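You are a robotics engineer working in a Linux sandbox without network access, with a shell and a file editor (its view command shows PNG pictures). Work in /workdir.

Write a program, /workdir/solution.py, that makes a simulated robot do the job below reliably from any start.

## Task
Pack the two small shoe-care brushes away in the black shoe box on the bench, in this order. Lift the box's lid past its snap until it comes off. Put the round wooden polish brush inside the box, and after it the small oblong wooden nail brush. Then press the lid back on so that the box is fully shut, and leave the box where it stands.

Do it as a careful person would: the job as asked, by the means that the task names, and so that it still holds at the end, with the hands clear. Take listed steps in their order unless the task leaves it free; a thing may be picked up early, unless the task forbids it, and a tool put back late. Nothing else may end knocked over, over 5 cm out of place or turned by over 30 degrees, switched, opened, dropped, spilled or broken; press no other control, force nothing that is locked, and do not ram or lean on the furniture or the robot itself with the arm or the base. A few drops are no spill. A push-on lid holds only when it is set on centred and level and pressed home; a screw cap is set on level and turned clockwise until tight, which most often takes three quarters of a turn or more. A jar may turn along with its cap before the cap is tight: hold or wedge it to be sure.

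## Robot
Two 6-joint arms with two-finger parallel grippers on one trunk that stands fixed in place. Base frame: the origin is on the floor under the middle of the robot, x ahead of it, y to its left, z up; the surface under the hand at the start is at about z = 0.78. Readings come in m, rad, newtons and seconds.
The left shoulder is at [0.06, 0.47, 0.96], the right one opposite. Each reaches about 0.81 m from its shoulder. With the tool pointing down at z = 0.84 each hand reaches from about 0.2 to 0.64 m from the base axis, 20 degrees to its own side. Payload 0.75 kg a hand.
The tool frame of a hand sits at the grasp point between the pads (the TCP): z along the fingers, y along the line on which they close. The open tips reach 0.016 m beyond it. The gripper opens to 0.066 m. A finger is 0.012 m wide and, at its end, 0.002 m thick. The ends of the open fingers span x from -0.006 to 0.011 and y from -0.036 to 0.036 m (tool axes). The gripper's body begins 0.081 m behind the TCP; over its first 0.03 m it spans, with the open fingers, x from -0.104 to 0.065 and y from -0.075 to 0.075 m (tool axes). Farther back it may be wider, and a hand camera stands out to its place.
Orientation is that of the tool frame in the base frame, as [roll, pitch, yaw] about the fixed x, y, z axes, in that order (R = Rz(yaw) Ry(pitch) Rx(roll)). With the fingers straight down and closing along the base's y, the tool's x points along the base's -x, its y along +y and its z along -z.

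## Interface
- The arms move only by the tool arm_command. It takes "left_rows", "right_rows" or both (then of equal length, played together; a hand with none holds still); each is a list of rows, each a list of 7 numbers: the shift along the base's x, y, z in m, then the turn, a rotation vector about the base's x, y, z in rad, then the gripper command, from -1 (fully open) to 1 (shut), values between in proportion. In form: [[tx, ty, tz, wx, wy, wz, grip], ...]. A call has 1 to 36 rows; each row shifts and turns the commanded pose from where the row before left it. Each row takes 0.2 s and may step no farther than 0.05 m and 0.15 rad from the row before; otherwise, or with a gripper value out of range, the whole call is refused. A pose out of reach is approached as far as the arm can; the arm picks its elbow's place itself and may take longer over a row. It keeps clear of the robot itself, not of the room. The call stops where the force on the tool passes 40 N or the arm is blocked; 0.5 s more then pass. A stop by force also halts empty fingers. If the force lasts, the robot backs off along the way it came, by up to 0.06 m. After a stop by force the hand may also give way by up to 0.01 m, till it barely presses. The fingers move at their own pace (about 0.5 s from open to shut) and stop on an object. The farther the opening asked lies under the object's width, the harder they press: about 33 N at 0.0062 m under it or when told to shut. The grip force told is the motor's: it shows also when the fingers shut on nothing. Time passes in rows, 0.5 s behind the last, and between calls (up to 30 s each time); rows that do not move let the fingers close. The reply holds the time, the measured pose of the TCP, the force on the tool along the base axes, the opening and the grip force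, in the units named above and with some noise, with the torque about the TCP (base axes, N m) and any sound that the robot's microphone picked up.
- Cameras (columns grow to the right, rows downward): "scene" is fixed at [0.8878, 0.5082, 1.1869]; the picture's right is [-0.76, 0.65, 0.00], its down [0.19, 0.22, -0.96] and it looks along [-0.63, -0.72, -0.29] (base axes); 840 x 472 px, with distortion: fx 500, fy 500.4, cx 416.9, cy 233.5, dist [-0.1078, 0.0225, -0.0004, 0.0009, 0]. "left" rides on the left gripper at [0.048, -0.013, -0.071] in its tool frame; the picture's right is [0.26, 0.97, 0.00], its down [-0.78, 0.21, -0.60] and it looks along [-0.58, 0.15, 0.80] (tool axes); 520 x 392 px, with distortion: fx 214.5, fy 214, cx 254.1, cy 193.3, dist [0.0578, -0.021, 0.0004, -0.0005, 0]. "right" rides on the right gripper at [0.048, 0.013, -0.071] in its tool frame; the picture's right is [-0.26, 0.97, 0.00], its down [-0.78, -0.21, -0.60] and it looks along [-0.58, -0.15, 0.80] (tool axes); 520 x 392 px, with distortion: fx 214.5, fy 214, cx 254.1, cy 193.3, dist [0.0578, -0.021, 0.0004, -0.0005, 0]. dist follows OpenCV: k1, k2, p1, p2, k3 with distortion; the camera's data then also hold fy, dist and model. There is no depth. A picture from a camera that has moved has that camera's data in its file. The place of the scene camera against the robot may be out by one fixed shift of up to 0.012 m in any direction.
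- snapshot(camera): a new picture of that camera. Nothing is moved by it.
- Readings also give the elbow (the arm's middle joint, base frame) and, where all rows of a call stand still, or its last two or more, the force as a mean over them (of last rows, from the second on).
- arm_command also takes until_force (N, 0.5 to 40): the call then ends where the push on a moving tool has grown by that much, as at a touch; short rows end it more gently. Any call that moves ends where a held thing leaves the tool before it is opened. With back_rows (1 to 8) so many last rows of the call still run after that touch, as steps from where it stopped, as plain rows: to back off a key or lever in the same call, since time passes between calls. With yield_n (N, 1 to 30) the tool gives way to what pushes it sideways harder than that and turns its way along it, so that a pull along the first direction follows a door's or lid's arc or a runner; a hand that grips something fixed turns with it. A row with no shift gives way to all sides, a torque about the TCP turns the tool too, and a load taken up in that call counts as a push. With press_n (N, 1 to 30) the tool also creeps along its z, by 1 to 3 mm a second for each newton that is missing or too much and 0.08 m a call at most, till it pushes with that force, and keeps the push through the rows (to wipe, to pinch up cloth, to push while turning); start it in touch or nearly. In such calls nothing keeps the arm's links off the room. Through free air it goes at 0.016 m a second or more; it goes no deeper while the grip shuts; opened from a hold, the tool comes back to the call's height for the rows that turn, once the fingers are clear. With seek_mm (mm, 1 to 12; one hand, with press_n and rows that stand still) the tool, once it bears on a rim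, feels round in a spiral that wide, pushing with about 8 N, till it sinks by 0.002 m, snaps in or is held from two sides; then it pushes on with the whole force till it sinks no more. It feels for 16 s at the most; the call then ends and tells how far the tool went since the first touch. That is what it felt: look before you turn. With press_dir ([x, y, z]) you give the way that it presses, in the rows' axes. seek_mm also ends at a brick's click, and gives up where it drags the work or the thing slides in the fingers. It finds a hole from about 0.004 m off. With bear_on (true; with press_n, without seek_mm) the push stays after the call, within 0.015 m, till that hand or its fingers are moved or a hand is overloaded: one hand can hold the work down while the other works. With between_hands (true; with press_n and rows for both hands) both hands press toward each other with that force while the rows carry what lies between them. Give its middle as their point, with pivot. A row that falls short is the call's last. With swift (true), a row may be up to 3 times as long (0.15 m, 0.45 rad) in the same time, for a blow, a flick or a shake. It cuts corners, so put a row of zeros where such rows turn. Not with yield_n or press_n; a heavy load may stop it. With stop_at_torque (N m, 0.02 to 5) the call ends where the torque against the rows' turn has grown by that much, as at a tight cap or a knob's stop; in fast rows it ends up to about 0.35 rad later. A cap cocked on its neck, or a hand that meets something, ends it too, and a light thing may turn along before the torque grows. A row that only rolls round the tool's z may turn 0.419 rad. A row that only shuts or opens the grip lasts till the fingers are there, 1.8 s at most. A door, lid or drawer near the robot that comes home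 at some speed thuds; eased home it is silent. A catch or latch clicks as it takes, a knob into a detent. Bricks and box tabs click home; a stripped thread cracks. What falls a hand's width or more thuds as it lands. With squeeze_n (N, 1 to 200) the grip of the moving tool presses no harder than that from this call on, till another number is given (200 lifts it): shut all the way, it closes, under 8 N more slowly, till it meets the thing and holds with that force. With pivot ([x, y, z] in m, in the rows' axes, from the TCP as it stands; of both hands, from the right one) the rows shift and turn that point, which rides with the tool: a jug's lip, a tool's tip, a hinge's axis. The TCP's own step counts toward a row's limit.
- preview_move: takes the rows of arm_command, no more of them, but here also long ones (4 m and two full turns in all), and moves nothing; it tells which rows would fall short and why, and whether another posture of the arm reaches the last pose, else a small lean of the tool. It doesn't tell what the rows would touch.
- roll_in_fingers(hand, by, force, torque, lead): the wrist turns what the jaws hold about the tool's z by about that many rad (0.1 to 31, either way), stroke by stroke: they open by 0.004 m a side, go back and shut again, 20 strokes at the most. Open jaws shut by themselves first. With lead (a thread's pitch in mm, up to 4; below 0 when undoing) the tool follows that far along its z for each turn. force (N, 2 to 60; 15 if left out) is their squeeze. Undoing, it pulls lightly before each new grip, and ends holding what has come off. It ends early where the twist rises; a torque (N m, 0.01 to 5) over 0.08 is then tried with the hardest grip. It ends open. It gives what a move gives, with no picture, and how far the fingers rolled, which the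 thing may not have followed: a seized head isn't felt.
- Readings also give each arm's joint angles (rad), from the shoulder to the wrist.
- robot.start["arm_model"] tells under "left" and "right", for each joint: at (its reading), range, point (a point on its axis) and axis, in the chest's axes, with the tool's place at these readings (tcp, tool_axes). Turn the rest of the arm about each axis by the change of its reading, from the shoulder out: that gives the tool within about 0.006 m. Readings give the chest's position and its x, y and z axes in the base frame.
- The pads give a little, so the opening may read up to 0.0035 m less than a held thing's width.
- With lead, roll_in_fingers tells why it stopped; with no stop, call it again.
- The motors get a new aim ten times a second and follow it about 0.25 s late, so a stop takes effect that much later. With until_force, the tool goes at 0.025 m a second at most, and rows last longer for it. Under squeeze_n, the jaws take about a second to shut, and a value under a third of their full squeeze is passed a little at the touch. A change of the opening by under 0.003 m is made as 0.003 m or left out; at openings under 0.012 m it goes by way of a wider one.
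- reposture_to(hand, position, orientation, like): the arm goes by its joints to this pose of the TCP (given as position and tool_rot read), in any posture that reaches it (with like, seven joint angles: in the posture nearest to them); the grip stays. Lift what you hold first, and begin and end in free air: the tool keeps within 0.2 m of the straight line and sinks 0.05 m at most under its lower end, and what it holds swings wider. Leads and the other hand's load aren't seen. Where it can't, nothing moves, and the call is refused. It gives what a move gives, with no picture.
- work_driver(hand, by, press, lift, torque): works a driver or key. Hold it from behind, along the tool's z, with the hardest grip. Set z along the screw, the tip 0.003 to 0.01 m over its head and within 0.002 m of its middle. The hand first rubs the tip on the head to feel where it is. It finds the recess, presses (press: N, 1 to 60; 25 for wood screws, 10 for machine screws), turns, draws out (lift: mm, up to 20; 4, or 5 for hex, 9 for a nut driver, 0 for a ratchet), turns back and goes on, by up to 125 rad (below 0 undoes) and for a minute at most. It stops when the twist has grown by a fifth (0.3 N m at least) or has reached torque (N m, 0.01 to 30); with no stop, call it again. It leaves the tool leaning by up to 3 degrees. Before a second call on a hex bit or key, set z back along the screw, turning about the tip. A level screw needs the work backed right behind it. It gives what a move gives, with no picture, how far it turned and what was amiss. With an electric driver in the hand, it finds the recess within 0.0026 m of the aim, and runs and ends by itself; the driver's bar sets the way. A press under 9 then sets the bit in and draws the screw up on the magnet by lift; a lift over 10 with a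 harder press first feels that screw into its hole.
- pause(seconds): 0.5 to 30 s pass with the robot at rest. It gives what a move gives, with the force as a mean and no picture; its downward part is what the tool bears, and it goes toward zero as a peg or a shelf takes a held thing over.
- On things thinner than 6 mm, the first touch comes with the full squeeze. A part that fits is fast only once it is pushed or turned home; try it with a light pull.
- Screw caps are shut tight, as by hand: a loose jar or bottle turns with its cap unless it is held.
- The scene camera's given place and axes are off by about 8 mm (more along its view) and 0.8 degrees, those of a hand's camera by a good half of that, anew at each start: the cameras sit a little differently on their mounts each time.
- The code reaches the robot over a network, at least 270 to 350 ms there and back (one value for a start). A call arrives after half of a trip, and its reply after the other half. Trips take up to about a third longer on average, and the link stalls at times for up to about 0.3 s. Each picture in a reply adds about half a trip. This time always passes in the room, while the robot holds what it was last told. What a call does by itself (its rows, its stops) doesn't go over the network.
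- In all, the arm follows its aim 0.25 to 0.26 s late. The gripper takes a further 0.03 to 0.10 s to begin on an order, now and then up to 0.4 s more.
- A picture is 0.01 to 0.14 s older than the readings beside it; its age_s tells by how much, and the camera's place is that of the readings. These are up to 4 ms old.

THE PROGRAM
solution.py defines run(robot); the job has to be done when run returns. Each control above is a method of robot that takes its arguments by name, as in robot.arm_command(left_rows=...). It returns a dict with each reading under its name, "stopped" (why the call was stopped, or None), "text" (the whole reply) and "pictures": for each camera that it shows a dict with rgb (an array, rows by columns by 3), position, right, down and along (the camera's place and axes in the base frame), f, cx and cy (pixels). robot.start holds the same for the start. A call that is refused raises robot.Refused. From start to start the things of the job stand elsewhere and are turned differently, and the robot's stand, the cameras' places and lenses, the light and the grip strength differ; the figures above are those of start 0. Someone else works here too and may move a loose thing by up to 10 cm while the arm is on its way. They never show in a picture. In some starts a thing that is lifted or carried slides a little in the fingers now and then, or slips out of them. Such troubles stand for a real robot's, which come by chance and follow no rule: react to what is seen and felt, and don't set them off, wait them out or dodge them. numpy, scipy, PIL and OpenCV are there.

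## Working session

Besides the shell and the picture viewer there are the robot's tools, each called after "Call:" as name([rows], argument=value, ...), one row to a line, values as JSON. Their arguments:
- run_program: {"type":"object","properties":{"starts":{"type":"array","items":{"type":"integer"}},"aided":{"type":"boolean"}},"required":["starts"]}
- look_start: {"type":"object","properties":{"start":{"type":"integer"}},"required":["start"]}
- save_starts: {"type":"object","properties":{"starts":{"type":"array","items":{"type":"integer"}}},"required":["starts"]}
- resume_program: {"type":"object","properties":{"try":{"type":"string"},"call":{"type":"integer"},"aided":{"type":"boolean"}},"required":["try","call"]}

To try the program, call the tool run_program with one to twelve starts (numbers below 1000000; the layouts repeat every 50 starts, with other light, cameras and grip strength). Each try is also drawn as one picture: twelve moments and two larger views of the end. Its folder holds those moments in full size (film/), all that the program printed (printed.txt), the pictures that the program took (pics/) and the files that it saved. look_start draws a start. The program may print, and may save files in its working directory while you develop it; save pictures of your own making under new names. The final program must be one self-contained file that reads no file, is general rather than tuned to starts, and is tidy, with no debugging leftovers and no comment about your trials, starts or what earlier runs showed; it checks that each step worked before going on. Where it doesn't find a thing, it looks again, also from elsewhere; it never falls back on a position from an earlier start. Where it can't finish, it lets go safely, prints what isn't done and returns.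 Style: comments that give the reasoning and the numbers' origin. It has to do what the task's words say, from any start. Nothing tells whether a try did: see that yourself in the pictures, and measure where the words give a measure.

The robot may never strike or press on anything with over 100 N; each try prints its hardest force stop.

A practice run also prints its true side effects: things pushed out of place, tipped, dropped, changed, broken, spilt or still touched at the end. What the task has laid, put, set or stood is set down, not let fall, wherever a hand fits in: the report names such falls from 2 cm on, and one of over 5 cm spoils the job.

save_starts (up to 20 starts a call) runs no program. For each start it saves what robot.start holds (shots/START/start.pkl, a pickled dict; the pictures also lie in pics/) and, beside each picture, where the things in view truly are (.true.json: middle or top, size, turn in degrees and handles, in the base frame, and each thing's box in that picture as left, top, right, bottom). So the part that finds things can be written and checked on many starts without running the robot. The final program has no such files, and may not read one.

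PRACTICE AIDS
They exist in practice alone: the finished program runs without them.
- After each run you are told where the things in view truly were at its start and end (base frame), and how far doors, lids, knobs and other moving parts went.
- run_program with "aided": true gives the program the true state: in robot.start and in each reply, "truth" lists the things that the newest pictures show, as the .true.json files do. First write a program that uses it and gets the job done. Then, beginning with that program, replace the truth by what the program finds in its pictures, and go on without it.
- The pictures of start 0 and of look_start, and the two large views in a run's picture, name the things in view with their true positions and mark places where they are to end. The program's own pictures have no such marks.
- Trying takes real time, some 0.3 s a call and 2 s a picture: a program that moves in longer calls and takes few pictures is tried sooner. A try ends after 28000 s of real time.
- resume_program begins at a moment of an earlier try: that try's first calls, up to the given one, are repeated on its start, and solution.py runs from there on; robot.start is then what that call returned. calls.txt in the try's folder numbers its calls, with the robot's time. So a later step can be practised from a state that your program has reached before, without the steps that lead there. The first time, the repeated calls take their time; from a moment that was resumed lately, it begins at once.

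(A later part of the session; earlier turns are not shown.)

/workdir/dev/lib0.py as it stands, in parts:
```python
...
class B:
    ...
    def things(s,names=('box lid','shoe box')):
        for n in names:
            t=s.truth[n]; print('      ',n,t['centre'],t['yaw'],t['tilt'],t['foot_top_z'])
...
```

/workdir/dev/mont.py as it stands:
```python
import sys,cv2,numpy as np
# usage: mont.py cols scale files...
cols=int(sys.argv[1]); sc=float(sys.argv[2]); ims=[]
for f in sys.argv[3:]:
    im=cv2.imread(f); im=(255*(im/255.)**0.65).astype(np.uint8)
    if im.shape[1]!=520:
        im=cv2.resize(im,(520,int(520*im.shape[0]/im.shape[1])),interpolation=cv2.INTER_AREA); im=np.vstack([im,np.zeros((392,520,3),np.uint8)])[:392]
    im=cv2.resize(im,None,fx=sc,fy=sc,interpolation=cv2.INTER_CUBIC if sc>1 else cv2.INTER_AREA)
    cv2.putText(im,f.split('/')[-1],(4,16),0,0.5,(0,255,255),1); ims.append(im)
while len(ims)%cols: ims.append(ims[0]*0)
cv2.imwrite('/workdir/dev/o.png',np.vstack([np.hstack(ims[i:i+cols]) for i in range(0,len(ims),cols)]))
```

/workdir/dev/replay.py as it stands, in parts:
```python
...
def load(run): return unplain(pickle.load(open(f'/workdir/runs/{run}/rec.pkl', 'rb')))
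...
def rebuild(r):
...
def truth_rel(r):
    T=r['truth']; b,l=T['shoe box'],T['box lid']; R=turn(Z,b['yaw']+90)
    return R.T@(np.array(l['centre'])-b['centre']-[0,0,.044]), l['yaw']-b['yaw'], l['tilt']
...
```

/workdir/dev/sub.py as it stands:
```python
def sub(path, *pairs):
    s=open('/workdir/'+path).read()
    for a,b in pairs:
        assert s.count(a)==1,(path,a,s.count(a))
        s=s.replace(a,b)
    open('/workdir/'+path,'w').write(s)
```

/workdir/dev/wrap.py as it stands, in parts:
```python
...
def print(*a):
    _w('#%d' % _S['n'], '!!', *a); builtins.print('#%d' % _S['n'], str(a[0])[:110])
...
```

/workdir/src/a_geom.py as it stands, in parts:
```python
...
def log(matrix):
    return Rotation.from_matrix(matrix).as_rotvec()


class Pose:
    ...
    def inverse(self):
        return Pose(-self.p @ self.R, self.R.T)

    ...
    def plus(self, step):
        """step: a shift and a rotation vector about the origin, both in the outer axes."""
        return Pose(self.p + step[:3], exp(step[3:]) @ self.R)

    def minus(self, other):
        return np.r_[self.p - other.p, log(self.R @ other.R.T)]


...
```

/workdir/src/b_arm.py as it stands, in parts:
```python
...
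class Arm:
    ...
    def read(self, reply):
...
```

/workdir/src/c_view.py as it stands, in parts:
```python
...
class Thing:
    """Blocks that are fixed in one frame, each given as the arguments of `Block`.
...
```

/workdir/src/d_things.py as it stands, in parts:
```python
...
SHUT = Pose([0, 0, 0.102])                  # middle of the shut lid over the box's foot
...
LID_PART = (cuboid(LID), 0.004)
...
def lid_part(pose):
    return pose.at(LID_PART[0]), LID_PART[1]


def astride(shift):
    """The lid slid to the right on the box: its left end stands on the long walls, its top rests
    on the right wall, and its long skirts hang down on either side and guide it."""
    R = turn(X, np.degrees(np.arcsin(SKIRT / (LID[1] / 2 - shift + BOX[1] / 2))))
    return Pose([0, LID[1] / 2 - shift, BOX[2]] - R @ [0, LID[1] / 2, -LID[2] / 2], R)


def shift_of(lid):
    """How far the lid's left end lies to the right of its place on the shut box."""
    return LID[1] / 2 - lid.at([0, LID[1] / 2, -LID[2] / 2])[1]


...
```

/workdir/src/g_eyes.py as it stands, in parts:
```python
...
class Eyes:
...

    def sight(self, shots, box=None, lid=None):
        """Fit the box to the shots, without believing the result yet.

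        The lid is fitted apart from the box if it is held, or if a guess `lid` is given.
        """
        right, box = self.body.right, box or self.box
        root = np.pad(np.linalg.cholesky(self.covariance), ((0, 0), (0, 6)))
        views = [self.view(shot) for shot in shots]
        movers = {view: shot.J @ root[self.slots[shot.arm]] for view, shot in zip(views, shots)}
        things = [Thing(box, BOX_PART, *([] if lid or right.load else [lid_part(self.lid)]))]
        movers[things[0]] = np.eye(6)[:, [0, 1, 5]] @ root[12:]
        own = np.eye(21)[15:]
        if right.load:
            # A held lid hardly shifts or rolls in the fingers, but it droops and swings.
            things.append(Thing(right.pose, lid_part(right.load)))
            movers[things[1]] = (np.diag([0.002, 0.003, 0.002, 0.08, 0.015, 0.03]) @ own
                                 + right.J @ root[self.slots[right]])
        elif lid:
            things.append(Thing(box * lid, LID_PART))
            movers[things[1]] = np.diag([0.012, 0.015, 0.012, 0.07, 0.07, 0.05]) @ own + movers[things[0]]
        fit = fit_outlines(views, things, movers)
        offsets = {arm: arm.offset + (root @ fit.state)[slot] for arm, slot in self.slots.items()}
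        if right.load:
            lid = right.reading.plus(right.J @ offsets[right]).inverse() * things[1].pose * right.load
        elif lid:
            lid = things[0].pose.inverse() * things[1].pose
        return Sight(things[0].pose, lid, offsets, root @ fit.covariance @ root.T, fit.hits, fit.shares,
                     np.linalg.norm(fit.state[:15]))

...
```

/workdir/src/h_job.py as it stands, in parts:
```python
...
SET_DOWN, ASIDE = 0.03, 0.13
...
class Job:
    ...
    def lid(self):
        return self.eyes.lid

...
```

```bash
cd /workdir; cp -r src old/src025; cat > /tmp/ed.py <<'EOF'
from sub import sub
sub('src/g_eyes.py',
('''    def sight(self, shots, box=None, lid=None):
        """Fit the box to the shots, without believing the result yet.

        The lid is fitted apart from the box if it is held, or if a guess `lid` is given.
        """''','''    def sight(self, shots, box=None, lid=None, loose=False):
        """Fit the box to the shots, without believing the result yet.

        The lid is fitted apart from the box if it is held, or if a guess `lid` is given. Unless
        it is taken to be `loose`, it only moves as far as the fingers or the box's walls let it.
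        """'''),
('''        if right.load:
            # A held lid hardly shifts or rolls in the fingers, but it droops and swings.
            things.append(Thing(right.pose, lid_part(right.load)))
            movers[things[1]] = (np.diag([0.002, 0.003, 0.002, 0.08, 0.015, 0.03]) @ own
                                 + right.J @ root[self.slots[right]])
        elif lid:
            things.append(Thing(box * lid, LID_PART))
            movers[things[1]] = np.diag([0.012, 0.015, 0.012, 0.07, 0.07, 0.05]) @ own + movers[things[0]]
''','''        if right.load:
            things.append(Thing(right.pose, lid_part(right.load)))
            # A lid that slides in the pinch droops and swings, but it cannot roll.
            play = np.diag([0.003, 0.006, 0.003, 0.1, 0.015, 0.06] if loose else [0.001, 0.004, 0.001, 0.015, 0.01, 0.005])
            movers[things[1]] = play @ own + right.J @ root[self.slots[right]]
        elif lid:
            things.append(Thing(box * lid, LID_PART))
            play = np.diag([0.012, 0.015, 0.012, 0.07, 0.07, 0.05] if loose else [0.001] * 3 + [0.005] * 3)
            if not loose and lid is not SHUT:
                play[:, 1] = (box * astride(shift_of(lid) + 0.015)).minus(box * lid)
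            movers[things[1]] = play @ own + movers[things[0]]
'''))
EOF
cd dev; PYTHONPATH=. python3 /tmp/ed.py; cd ..; cat > dev/t7.py <<'EOF'
exec(open('/workdir/dev/replay.py').read())
def f3(v): return '%3d %3d %3d'%tuple(np.round(v))
for f in sorted(glob.glob('/workdir/runs/02[0-9]*/rec.pkl')):
    run=f.split('/')[-2]
    if run.startswith('024'): continue
    for r in load(run):
        if not r['loads']['right'] or len(r['shots'])!=2: continue
        e,shots,k=rebuild(r); h=e.body.right; p,y,t=truth_rel(r); o=''
        for loose in (False,True):
            s=e.sight(shots,loose=loose); fit=(s.box*SHUT).inverse()*h.reading.plus(h.J@s.offsets[h])*s.lid
            o+=' | %3d %3d %.2f %.2f e %s r %s'%(*s.hits,*s.shares,f3((fit.p-p)*1000),f3(np.degrees(log(fit.R))))
        print('%-6s %3d'%(run[1:3]+'/'+run[9:],r['n']),o,'y%d t%d'%(y,t))
EOF
cat > dev/t8.py <<'EOF'
exec(open('/workdir/dev/replay.py').read())
def f3(v): return '%3d %3d %3d'%tuple(np.round(v))
for f in sorted(glob.glob('/workdir/runs/%s*/rec.pkl'%sys.argv[1])):
    run=f.split('/')[-2]
    if run.startswith('024'): continue
    for r in load(run):
        if 'lid' not in r['k']: continue
        e,shots,k=rebuild(r); p,y,t=truth_rel(r); o=''
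        G=[SHUT,astride(0.0),astride(SET_DOWN),astride(.08),astride(.13)]
        S=[e.sight(shots,lid=g) for g in G]; j=int(np.argmax([s.merit for s in S])); s=S[j]
        other=max(x.merit for i,x in enumerate(S) if (i==0)!=(j==0))
        L=e.sight(shots,lid=G[j],loose=True)
        for x in (s,L): o+=' | %3d %3d %.2f %.2f m%3d e %s'%(*x.hits,*x.shares,x.merit,f3((x.lid.p-SHUT.p-p)*1000))
        print('%-6s %3d'%(run[1:3]+'/'+run[9:],r['n']),'true',f3(p*1000),'t%2d g%d o%3d'%(t,j,other),o,flush=True)
EOF
export OMP_NUM_THREADS=1 OPENBLAS_NUM_THREADS=1; (python3 dev/t7.py > /tmp/a.txt &  python3 dev/t8.py '02[2-5]' > /tmp/b.txt; wait); cat /tmp/a.txt /tmp/b.txt
```

```text
20/0    58  |  68 110 0.73 0.74 e  -1   1  -1 r   9  -6  -1 |  67 105 0.72 0.71 e  -2   1   0 r   9  -6   0 y0 t11
20/12   34  |  80 103 0.79 0.75 e   1   0  -1 r   9  -7   0 |  80  92 0.71 0.62 e   4  -1  -1 r   9  -6  -1 y0 t11
21/0    35  |  75 108 0.69 0.73 e  -2   0   0 r   8  -6   0 |  75 104 0.69 0.70 e  -2   0   0 r   8  -5   0 y0 t10
21/14   37  |  96 108 0.78 0.75 e  -2   1  -1 r   8  -7   1 |  97 114 0.78 0.78 e  -1  -1  -2 r   8  -8   0 y1 t10
21/14  219  |  88  97 0.75 0.68 e  -2   2  -1 r   8  -7   0 |  90 105 0.75 0.73 e  -1  -1  -1 r   8  -7   0 y0 t10
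21/51   34  |  87 119 0.85 0.81 e   1   2  -3 r   8  -7   0 |  87 124 0.85 0.86 e   1   1  -4 r   8  -7   0 y1 t10
21/63   34  |  74 112 0.67 0.78 e   2   0  -3 r   9  -7   0 |  81 116 0.71 0.81 e   1   0  -1 r   9  -7   0 y0 t11
22/0    34  |  80  96 0.80 0.70 e   3  -1  -1 r   8  -7   2 |  80  98 0.81 0.71 e   3  -1  -1 r   8  -7   2 y3 t11
22/2    34  |  79 102 0.80 0.73 e   3   0  -1 r  10  -6   2 |  81 102 0.80 0.73 e   3   0  -1 r  10  -6   2 y2 t12
22/5    34  |  55  96 0.52 0.68 e   5   7  -4 r   9  -6   2 |  52  98 0.50 0.68 e   4   4  -3 r   9  -6   2 y4 t11
22/63   35  |  83 110 0.75 0.79 e   2  -1  -3 r   9  -7   2 |  85 112 0.76 0.79 e   2  -1  -3 r   9  -7   2 y3 t11
23/1    35  |  62 103 0.75 0.78 e   1   1   0 r   8  -5   2 |  63 112 0.71 0.82 e   3   1  -1 r   8  -5   2 y2 t10
23/3    34  |  81  98 0.84 0.75 e   3  -1  -2 r   8  -6   2 |  82  99 0.84 0.76 e   3  -1  -2 r   8  -7   2 y3 t11
23/4    34  |  75  94 0.82 0.75 e   1   1  -2 r   8  -6   3 |  74 101 0.80 0.81 e   2   0  -2 r   8  -6   2 y3 t10
23/6    35  |  81  93 0.89 0.75 e   2   2  -3 r   8  -6   3 |  82 101 0.88 0.83 e   3   0  -3 r   7  -7   3 y4 t10
23/7    34  |  75 104 0.90 0.78 e   1   2  -4 r   8  -6   2 |  78  98 0.92 0.73 e   1   2  -4 r   8  -6   3 y4 t11
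23/8    35  |  81  83 0.89 0.64 e   0   1   0 r   7  -6   3 |  83  95 0.90 0.73 e   2   0  -2 r   6  -7   3 y3 t9
25/10   34  |  82 101 0.91 0.76 e   2   1  -1 r   9  -6   2 |  84 102 0.93 0.77 e   2   1  -1 r   8  -6   2 y3 t10
25/11   34  |  76 103 0.85 0.78 e   3   1  -2 r   9  -6   3 |  78  98 0.88 0.74 e   2   1  -1 r   9  -6   3 y4 t11
25/3    34  |  86  93 0.85 0.71 e   2   0  -2 r   8  -6   2 |  83 101 0.81 0.78 e   2   0  -3 r   7  -7   2 y3 t10
25/6    31  |  81  96 0.87 0.77 e   2   2  -2 r   8  -6   3 |  79 100 0.86 0.80 e   3   0  -3 r   7  -6   3 y3 t10
25/8    32  |  83  96 0.90 0.74 e   1   1  -1 r   9  -7   2 |  84  96 0.91 0.74 e   1   1  -1 r   9  -7   2 y3 t10
25/9    34  |  68  83 0.92 0.68 e   6   2  -5 r   7  -6   2 |  70 109 0.72 0.76 e  14   6  -9 r   5  -6  -1 y3 t10
25/9    56  |  28  42 0.45 0.28 e  -8 -13  12 r   5  -7   3 |  28  98 0.44 0.67 e  -5 -13   2 r   0  -8   3 y4 t7
22/0    24 true   0   1   1 t 0 g0 o 57  |  53  63 0.84 0.80 m 94 e   0  -1  -1 |  59  64 0.92 0.79 m104 e   1   0   2
22/0    48 true  -1 -32  14 t 7 g1 o 18  |  54  67 0.68 0.76 m 87 e   1   0  -1 |  56  60 0.71 0.75 m 84 e   2   0  -1
22/0    64 true  -1 -134   3 t11 g3 o 24  |  71  71 0.95 0.65 m113 e   2   1   1 |  71  71 0.95 0.64 m112 e   1   3   3
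22/0    67 true  -1 -134   3 t11 g3 o 31  |  76  78 0.95 0.71 m127 e   1   1   1 |  76  76 0.95 0.70 m125 e   1   2   3
22/0    79 true   0   0   1 t 0 g0 o 55  |  54  50 0.92 0.77 m 87 e   0   0  -1 |  56  64 0.76 0.98 m105 e   1   1   1
22/0    90 true   0   0   0 t 0 g0 o 55  |  47  58 0.73 0.72 m 76 e   0   0   1 |  68  60 0.89 0.80 m108 e  -5  -3   9
22/2    24 true   0   0   1 t 0 g0 o 56  |  55  65 0.89 0.80 m100 e   0   0  -1 |  56  66 0.88 0.82 m103 e   0   2   2
22/2    48 true  -1 -33  14 t 7 g3 o 35  |  69  64 0.87 0.85 m114 e   1   0   0 |  70  74 0.89 0.87 m126 e   2   1   0
22/2    64 true  -1 -138   3 t11 g3 o 35  |  78  86 0.95 0.80 m142 e   2   0   0 |  78  84 0.96 0.78 m140 e   1   2   1
22/2    67 true  -1 -138   3 t11 g4 o 28  |  75  90 0.96 0.83 m146 e   2   0  -1 |  77  86 0.97 0.80 m144 e   2   0   1
22/2    80 true   0   0   1 t 0 g0 o 61  |  55  59 0.95 0.87 m103 e   0   0   0 |  55  55 0.95 0.85 m 98 e   2   2   1
22/2    88 true   0   0   0 t 0 g0 o 52  |  55  71 0.86 0.86 m108 e   0   0   1 |  59  71 0.88 0.87 m113 e   0  -1   5
22/5    24 true   0  -1   1 t 0 g0 o 59  |  51  62 0.84 0.78 m 90 e   0   1   0 |  60  64 0.88 0.81 m104 e  -1   1   8
22/5    50 true  -1 -34  14 t 7 g1 o 23  |  56  56 0.64 0.78 m 79 e   1   0  -1 |  61  56 0.71 0.81 m 88 e   3   1  -1
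22/5    66 true   0 -139   2 t11 g3 o 35  |  76  78 0.96 0.71 m128 e   1   1   2 |  77  77 0.97 0.69 m128 e   0   2   4
22/5    69 true   0 -139   2 t11 g3 o 32  |  79  78 1.00 0.72 m134 e   1   1   2 |  78  76 1.00 0.70 m130 e   0   2   5
22/5    81 true   0   0   1 t 0 g0 o 63  |  56  55 0.95 0.81 m 97 e   0   0   0 |  57  55 0.97 0.81 m 99 e   1   2   2
22/5    88 true   0   0   0 t 0 g0 o 56  |  57  67 0.85 0.84 m104 e   0   0   1 |  61  66 0.91 0.84 m110 e  -1   0   5
22/63   24 true   0   0   1 t 0 g0 o 30  |  40  59 0.63 0.74 m 68 e   0   0  -1 |  43  62 0.67 0.78 m 77 e   0   2   2
22/63   49 true  -1 -33  14 t 7 g1 o  7  |  52  57 0.57 0.80 m 75 e   1   0  -1 |  58  56 0.61 0.78 m 78 e   3   2  -1
22/63   65 true  -1 -141   2 t11 g3 o 28  |  76  83 0.84 0.77 m127 e   1   0   1 |  77  86 0.86 0.78 m133 e   1   1   2
22/63   68 true  -1 -141   2 t11 g4 o 32  |  81  81 0.87 0.76 m131 e   1   0   0 |  82  82 0.87 0.76 m133 e   2   0   1
22/63   80 true   0   1   1 t 0 g0 o 33  |  43  51 0.73 0.78 m 71 e   0  -1  -1 |  44  47 0.73 0.73 m 66 e   0   2   0
22/63   88 true   0   0   0 t 0 g0 o 23  |  35  64 0.55 0.77 m 68 e   0   0   0 |  31  67 0.48 0.83 m 70 e  -2   0   4
23/1    24 true   0   1   1 t 0 g0 o 53  |  52  67 0.80 0.83 m 97 e   0  -1  -1 |  52  65 0.76 0.83 m 93 e  -3  -2   7
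23/1    49 true  -1 -33  14 t 7 g3 o 16  |  53  58 0.66 0.81 m 81 e   0   0   0 |  53  57 0.66 0.80 m 80 e  -2  -1  -2
23/1    67 true   0 -146   1 t11 g4 o 18  |  70  89 0.90 0.79 m133 e   1   1   0 |  70  88 0.90 0.79 m131 e   1   1   1
23/1   138 true   0 -145   1 t11 g4 o  8  |  66  83 0.88 0.75 m120 e   1   0   0 |  66  63 0.88 0.69 m101 e   1  -1   0
23/1   150 true   0   1   1 t 0 g0 o 51  |  49  52 0.84 0.78 m 81 e   0  -1  -1 |  50  51 0.86 0.77 m 82 e   0   0   1
23/1   158 true   0   0   0 t 0 g0 o 39  |  50  73 0.77 0.86 m101 e   0   0   1 |  50  76 0.78 0.87 m105 e  -1   0   3
23/3    24 true   1   0   1 t 0 g0 o 44  |  48  61 0.79 0.77 m 84 e  -1   0  -1 |  51  61 0.80 0.77 m 87 e  -1   2   1
23/3    48 true  -1 -33  14 t 7 g3 o 11  |  54  59 0.72 0.80 m 85 e   0   0   0 |  55  58 0.72 0.81 m 86 e  -2  -1   0
23/3    64 true   0 -140   2 t11 g3 o 33  |  74  92 0.95 0.84 m147 e   2  -1   1 |  74  85 0.95 0.77 m135 e   0   1   2
23/4    24 true   0   0   1 t 0 g0 o 48  |  54  59 0.83 0.74 m 88 e   0   0  -1 |  56  59 0.86 0.74 m 91 e  -1  -1   5
23/4    50 true  -1 -33  14 t 7 g3 o 12  |  50  53 0.62 0.73 m 69 e   0   0   0 |  52  63 0.65 0.74 m 80 e   1   1   0
23/4    66 true   1 -137   3 t11 g4 o 30  |  72  84 0.92 0.76 m130 e  -1   0   0 |  72  85 0.92 0.77 m131 e   0   0   0
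23/4   174 true   1 -137   3 t11 g4 o 10  |  73  85 0.91 0.79 m133 e   0   0  -1 |  74  83 0.94 0.76 m132 e   1   0  -1
23/4   188 true   0   1   1 t 0 g0 o 51  |  55  55 0.93 0.81 m 95 e   0  -1  -1 |  55  57 0.93 0.84 m 99 e   1   1   0
23/4   196 true   0   0   0 t 0 g0 o 48  |  46  64 0.67 0.75 m 78 e   0   0   1 |  52  65 0.74 0.76 m 87 e  -2  -1   5
23/6    24 true   0   0   1 t 0 g0 o 66  |  61  65 0.97 0.80 m111 e   0   0  -1 |  62  68 0.94 0.83 m114 e   0   1   3
23/6    49 true  -1 -35  14 t 7 g3 o 21  |  60  56 0.72 0.77 m 86 e   0   0   0 |  58  54 0.70 0.74 m 80 e   0   0  -1
23/6    65 true   0 -136   3 t11 g3 o 30  |  75  82 0.94 0.74 m130 e   1   2   1 |  76  84 0.95 0.75 m135 e   0   2   3
23/7    24 true   0   0   1 t 0 g0 o 59  |  54  60 0.84 0.74 m 90 e   0   0  -1 |  92  40 0.72 0.70 m 94 e  -1  -2  -5
23/7    48 true  -1 -35  14 t 7 g2 o 20  |  63  49 0.73 0.64 m 77 e   1   0  -1 |  61  47 0.72 0.63 m 73 e   1   0  -2
23/7    65 true  -2 -139   2 t11 g3 o 25  |  79  73 0.93 0.68 m123 e   3   0   2 |  77  13 0.94 0.12 m 73 e   3  16   1
23/7   152 true  -2 -139   2 t11 g4 o  7  |  72  82 0.92 0.73 m126 e   3   0   0 |  71  84 0.91 0.75 m127 e   2   0   1
23/7   164 true   0   0   1 t 0 g0 o 48  |  54  56 0.89 0.79 m 91 e   0   0  -1 |  65  62 0.77 0.97 m110 e  -1  -4   2
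23/7   175 true   0   0   0 t 0 g0 o 68  |  55  59 0.85 0.64 m 84 e   0  -2   0 |  66  58 0.88 0.63 m 94 e  -6  -6   5
23/8    24 true   0   0   1 t 0 g0 o 62  |  59  63 0.91 0.79 m103 e   0   0  -1 |  62  67 0.94 0.82 m112 e   1   0   5
23/8    49 true  -1 -34  14 t 7 g1 o 17  |  58  52 0.67 0.71 m 76 e   1   1  -1 |  58  52 0.67 0.71 m 76 e   4   3  -1
23/8    68 true   0 -137   3 t11 g3 o 35  |  80  86 0.98 0.76 m143 e   0   1   1 |  79  86 0.98 0.77 m143 e  -1   2   2
23/8   123 true   0 -137   3 t11 g4 o 13  |  77  81 0.95 0.74 m133 e   0   1   0 |  76  78 0.94 0.72 m127 e  -1   1   1
23/8   136 true   0   1   1 t 0 g0 o 63  |  56  56 0.93 0.80 m 97 e   0  -1  -1 |  56  56 0.93 0.80 m 97 e   2   0  -1
23/8   144 true   0   0   0 t 0 g0 o 49  |  54  67 0.82 0.77 m 95 e   0   0   1 |  57  68 0.86 0.78 m102 e   0   1   3
25/10   24 true   0   0   1 t 0 g0 o 57  |  58  45 0.91 0.56 m 77 e   0   0  -1 |  62  51 0.94 0.61 m 89 e   1   2   2
25/10   48 true  -1 -34  14 t 7 g3 o 23  |  63  42 0.73 0.58 m 70 e   1   0   0 |  61  47 0.72 0.59 m 71 e   2   1   0
25/10   64 true  -2 -139   2 t11 g3 o 29  |  81  79 0.98 0.71 m135 e   3   1   1 |  80  78 0.96 0.70 m131 e   1   2   3
25/10  122 true  -2 -139   2 t11 g3 o 10  |  75  82 0.97 0.74 m133 e   3   1   1 |  74  78 0.97 0.71 m127 e   2   2   1
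25/10  133 true   0   1   1 t 0 g0 o 63  |  56  54 0.93 0.79 m 95 e   0  -1  -1 |  70  45 0.81 0.94 m 99 e   0  -5   1
25/10  144 true   0   0   0 t 0 g0 o 70  |  57  54 0.89 0.60 m 83 e   0  -1   0 |  69  55 0.90 0.60 m 94 e  -4  -5   5
25/10  157 true   0   0   0 t 0 g0 o 65  |  56  65 0.89 0.75 m 98 e   0   0   0 |  56  64 0.88 0.73 m 95 e   0  -2   1
25/11   24 true   0   0   1 t 0 g0 o 58  |  57  64 0.88 0.77 m 99 e   0   0  -1 |  60  67 0.90 0.81 m107 e   1   1   4
25/11   50 true   0 -33  14 t 7 g2 o 15  |  62  58 0.68 0.76 m 86 e  -1  -1  -1 |  57  62 0.66 0.77 m 85 e   1   1   0
25/11   67 true  -1 -144   2 t11 g3 o 27  |  81  83 0.96 0.73 m138 e   2   1   1 |  81  79 0.96 0.70 m133 e   0   3   3
25/11  118 true  -1 -144   2 t11 g4 o 13  |  79  82 0.96 0.74 m136 e   1   2   0 |  79  80 0.96 0.73 m134 e   0   2   1
25/11  130 true   1   0   1 t 0 g0 o 56  |  56  59 0.95 0.81 m100 e  -1   0  -1 |  57  59 0.95 0.81 m101 e   1   2   0
25/11  140 true   0   0   0 t 0 g0 o 54  |  58  66 0.83 0.73 m 95 e   0   0   1 |  59  76 0.84 0.81 m111 e  -2  -1   6
25/3    24 true   0   1   1 t 0 g0 o 46  |  48  60 0.79 0.78 m 84 e   0  -1  -1 |  55  62 0.87 0.82 m 98 e   0   1   2
25/3    49 true  -2 -33  14 t 7 g3 o 12  |  54  60 0.72 0.81 m 87 e   1  -1   0 |  54  63 0.72 0.85 m 92 e  -1  -2   0
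25/3    65 true   0 -139   2 t11 g4 o 35  |  69  78 0.96 0.83 m130 e   1  -1   0 |  69  93 0.96 0.85 m144 e   0  -1   1
25/3   115 true   0 -139   2 t11 g4 o 12  |  59  90 0.82 0.82 m121 e   0  -2   0 |  58  89 0.82 0.81 m119 e   1  -2  -1
25/3   126 true   0   0   1 t 0 g0 o 50  |  49  53 0.84 0.79 m 83 e   0   0  -1 |  49  54 0.84 0.79 m 84 e   0   2   2
25/3   134 true   0   0   0 t 0 g0 o 54  |  54  63 0.82 0.78 m 93 e   0   0   1 |  61  62 0.90 0.79 m104 e  -1  -1   6
25/6    21 true   0   0   1 t 0 g0 o 67  |  57  69 0.86 0.84 m107 e   0   0  -1 |  58  63 0.91 0.80 m102 e   1   1   2
25/6    45 true  -2 -33  14 t 7 g3 o 20  |  60  58 0.73 0.79 m 89 e   1   0   0 |  60  61 0.71 0.84 m 93 e   2   0  -1
25/6    63 true  -2 -134   3 t11 g3 o 35  |  78  89 0.99 0.80 m148 e   4   1   1 |  76  82 0.97 0.74 m134 e   2   3   3
25/8    22 true   1   1   1 t 0 g0 o 56  |  59  61 0.89 0.76 m 99 e  -1  -1  -1 |  62  66 0.93 0.80 m110 e   0   0   5
25/8    46 true  -1 -34  14 t 7 g2 o 19  |  62  51 0.70 0.69 m 78 e   1   0  -1 |  60  50 0.69 0.68 m 75 e   3   1  -1
25/8    63 true  -1 -142   2 t11 g3 o 31  |  80  86 0.98 0.77 m144 e   1   0   1 |  80  80 0.98 0.72 m135 e   0   2   2
25/8   123 true  -1 -142   2 t11 g4 o  8  |  79  86 0.95 0.78 m142 e   0   0   0 |  79  83 0.96 0.75 m138 e   1   0   0
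25/8   135 true   0   0   1 t 0 g0 o 70  |  56  55 0.97 0.77 m 96 e   0   0  -1 |  57  57 0.95 0.80 m 99 e   2   1   0
25/8   143 true   0   0   0 t 0 g0 o 55  |  57  69 0.88 0.78 m103 e   0   0   1 |  58  73 0.88 0.82 m110 e   0   1   4
25/9    24 true   0   0   1 t 0 g0 o 63  |  57  48 0.89 0.61 m 79 e   0   0  -1 |  82  35 0.69 0.76 m 83 e   2   1  -5
25/9    46 true  -7 -35  29 t 5 g2 o 44  |  63   1 0.84 0.01 m 52 e   7   7 -15 |  70  69 0.83 0.73 m108 e   7   3  -5
25/9    71 true   0 -17  15 t 6 g3 o 39  |  63  44 0.77 0.64 m 76 e   0  -2   0 |  61  45 0.75 0.51 m 68 e  -4  -1  -1
25/9    87 true   3 -220  23 t 3 g4 o 12  |  79   0 0.96 0.00 m 76 e  -3  50 -26 |  86   0 0.93 0.00 m 80 e  13  62 -24
```

```bash
cd /workdir; python3 - <<'EOF'
import json
for i in range(20):
    T={t['name']:t for c in ['scene','left','right'] for t in json.load(open(f'shots/{i}/pics/000_{c}.true.json'))['things']}
    print(i,' '.join('%s(%.0f,%.0f)'%(n[:11],100*t['centre'][0],100*t['centre'][1]) for n,t in T.items() if 'centre' in t and n!='box lid'))
EOF
```

```text
0 shoe box(51,-10) round polis(57,15) nail brush(48,14)
1 shoe box(46,-5) round polis(54,16) nail brush(27,14)
2 shoe box(46,-10) round polis(58,18) nail brush(30,20)
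3 shoe box(46,-10) round polis(61,10) nail brush(38,24)
4 shoe box(46,-5) round polis(65,20) nail brush(44,29)
5 shoe box(51,-10) round polis(59,23) nail brush(34,21)
6 shoe box(51,-10) round polis(57,17) nail brush(37,7)
7 shoe box(46,-5) round polis(56,31) nail brush(40,28)
8 shoe box(46,-10) round polis(57,15) nail brush(34,16)
9 shoe box(46,-5) round polis(52,19) nail brush(36,25)
10 shoe box(46,-10) round polis(57,21) nail brush(50,12)
11 shoe box(46,-10) round polis(59,21) nail brush(44,27)
12 shoe box(46,-5) round polis(63,16) nail brush(30,20)
13 shoe box(46,-15) round polis(50,22) nail brush(53,11)
14 shoe box(51,-15) round polis(60,6) nail brush(57,17)
15 shoe box(46,-10) round polis(62,14) nail brush(38,21)
16 shoe box(46,-10) round polis(48,16) nail brush(37,19)
17 shoe box(51,-10) round polis(64,16) nail brush(50,19)
18 shoe box(46,-5) round polis(54,15) nail brush(30,26)
19 shoe box(46,-15) round polis(56,5) nail brush(35,9)
```

View /workdir/runs/025_start6/film.png

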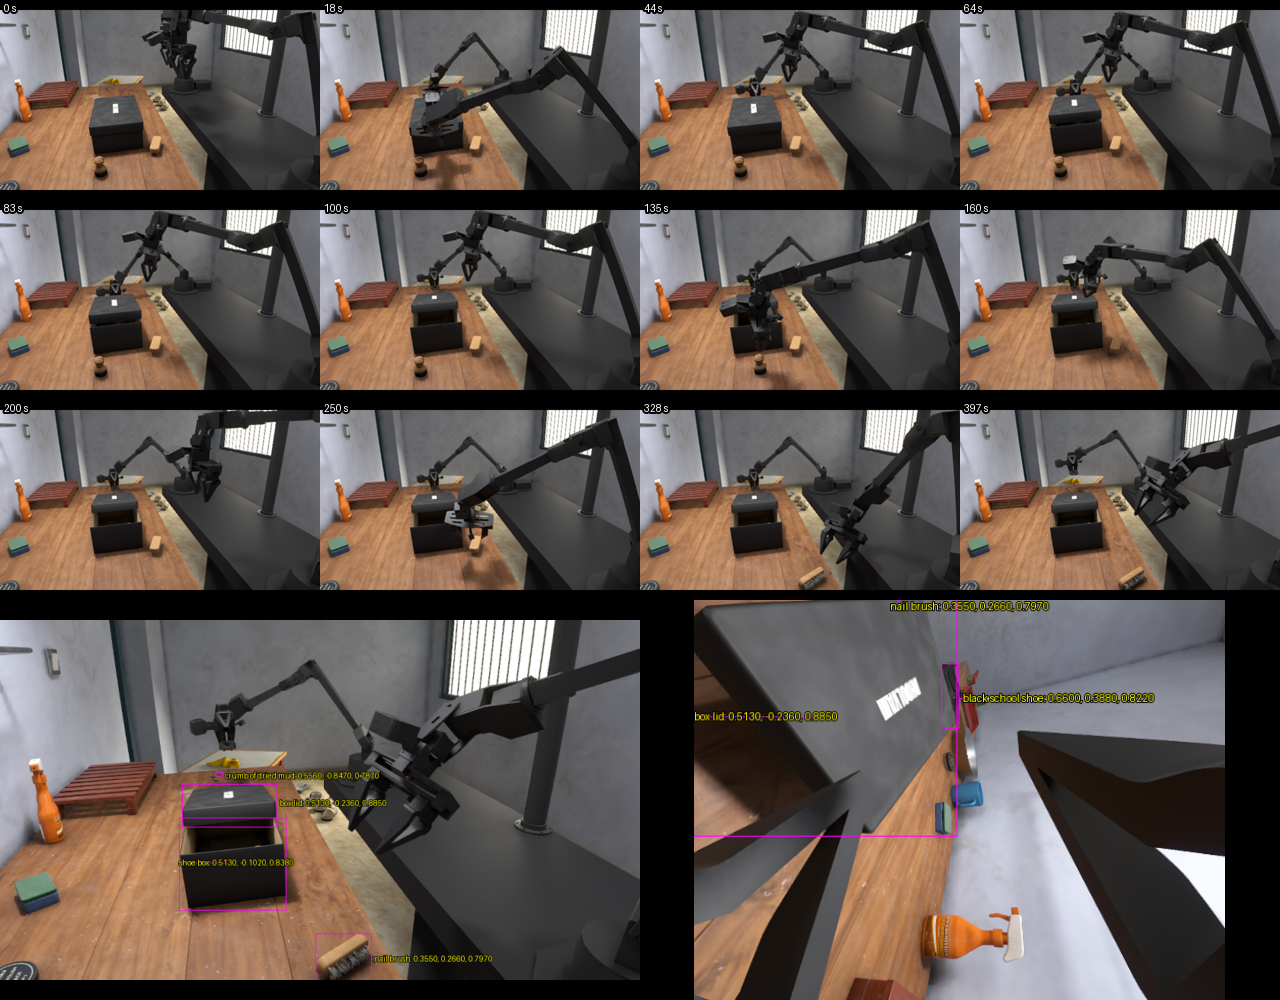

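```bash
cd /workdir; ls runs/025_start6/v1[5-7]*brush* | xargs -n1 basename | tr '\n' ' '; python3 dev/mont.py 3 0.8 runs/025_start6/v150*brush* runs/025_start6/v152*brush* runs/025_start6/v154*brush* runs/025_start6/v160*brush* runs/025_start6/v166*brush* runs/025_start6/v168*brush*
```

```text
v150_94_brush.jpg v152_96_brush.jpg v154_98_brush.jpg v156_100_brush.jpg v158_102_brush.jpg v160_104_brush.jpg v162_106_brush.jpg v164_108_brush.jpg v166_110_brush.jpg v168_112_brush.jpg v171_114_brush.jpg 
```

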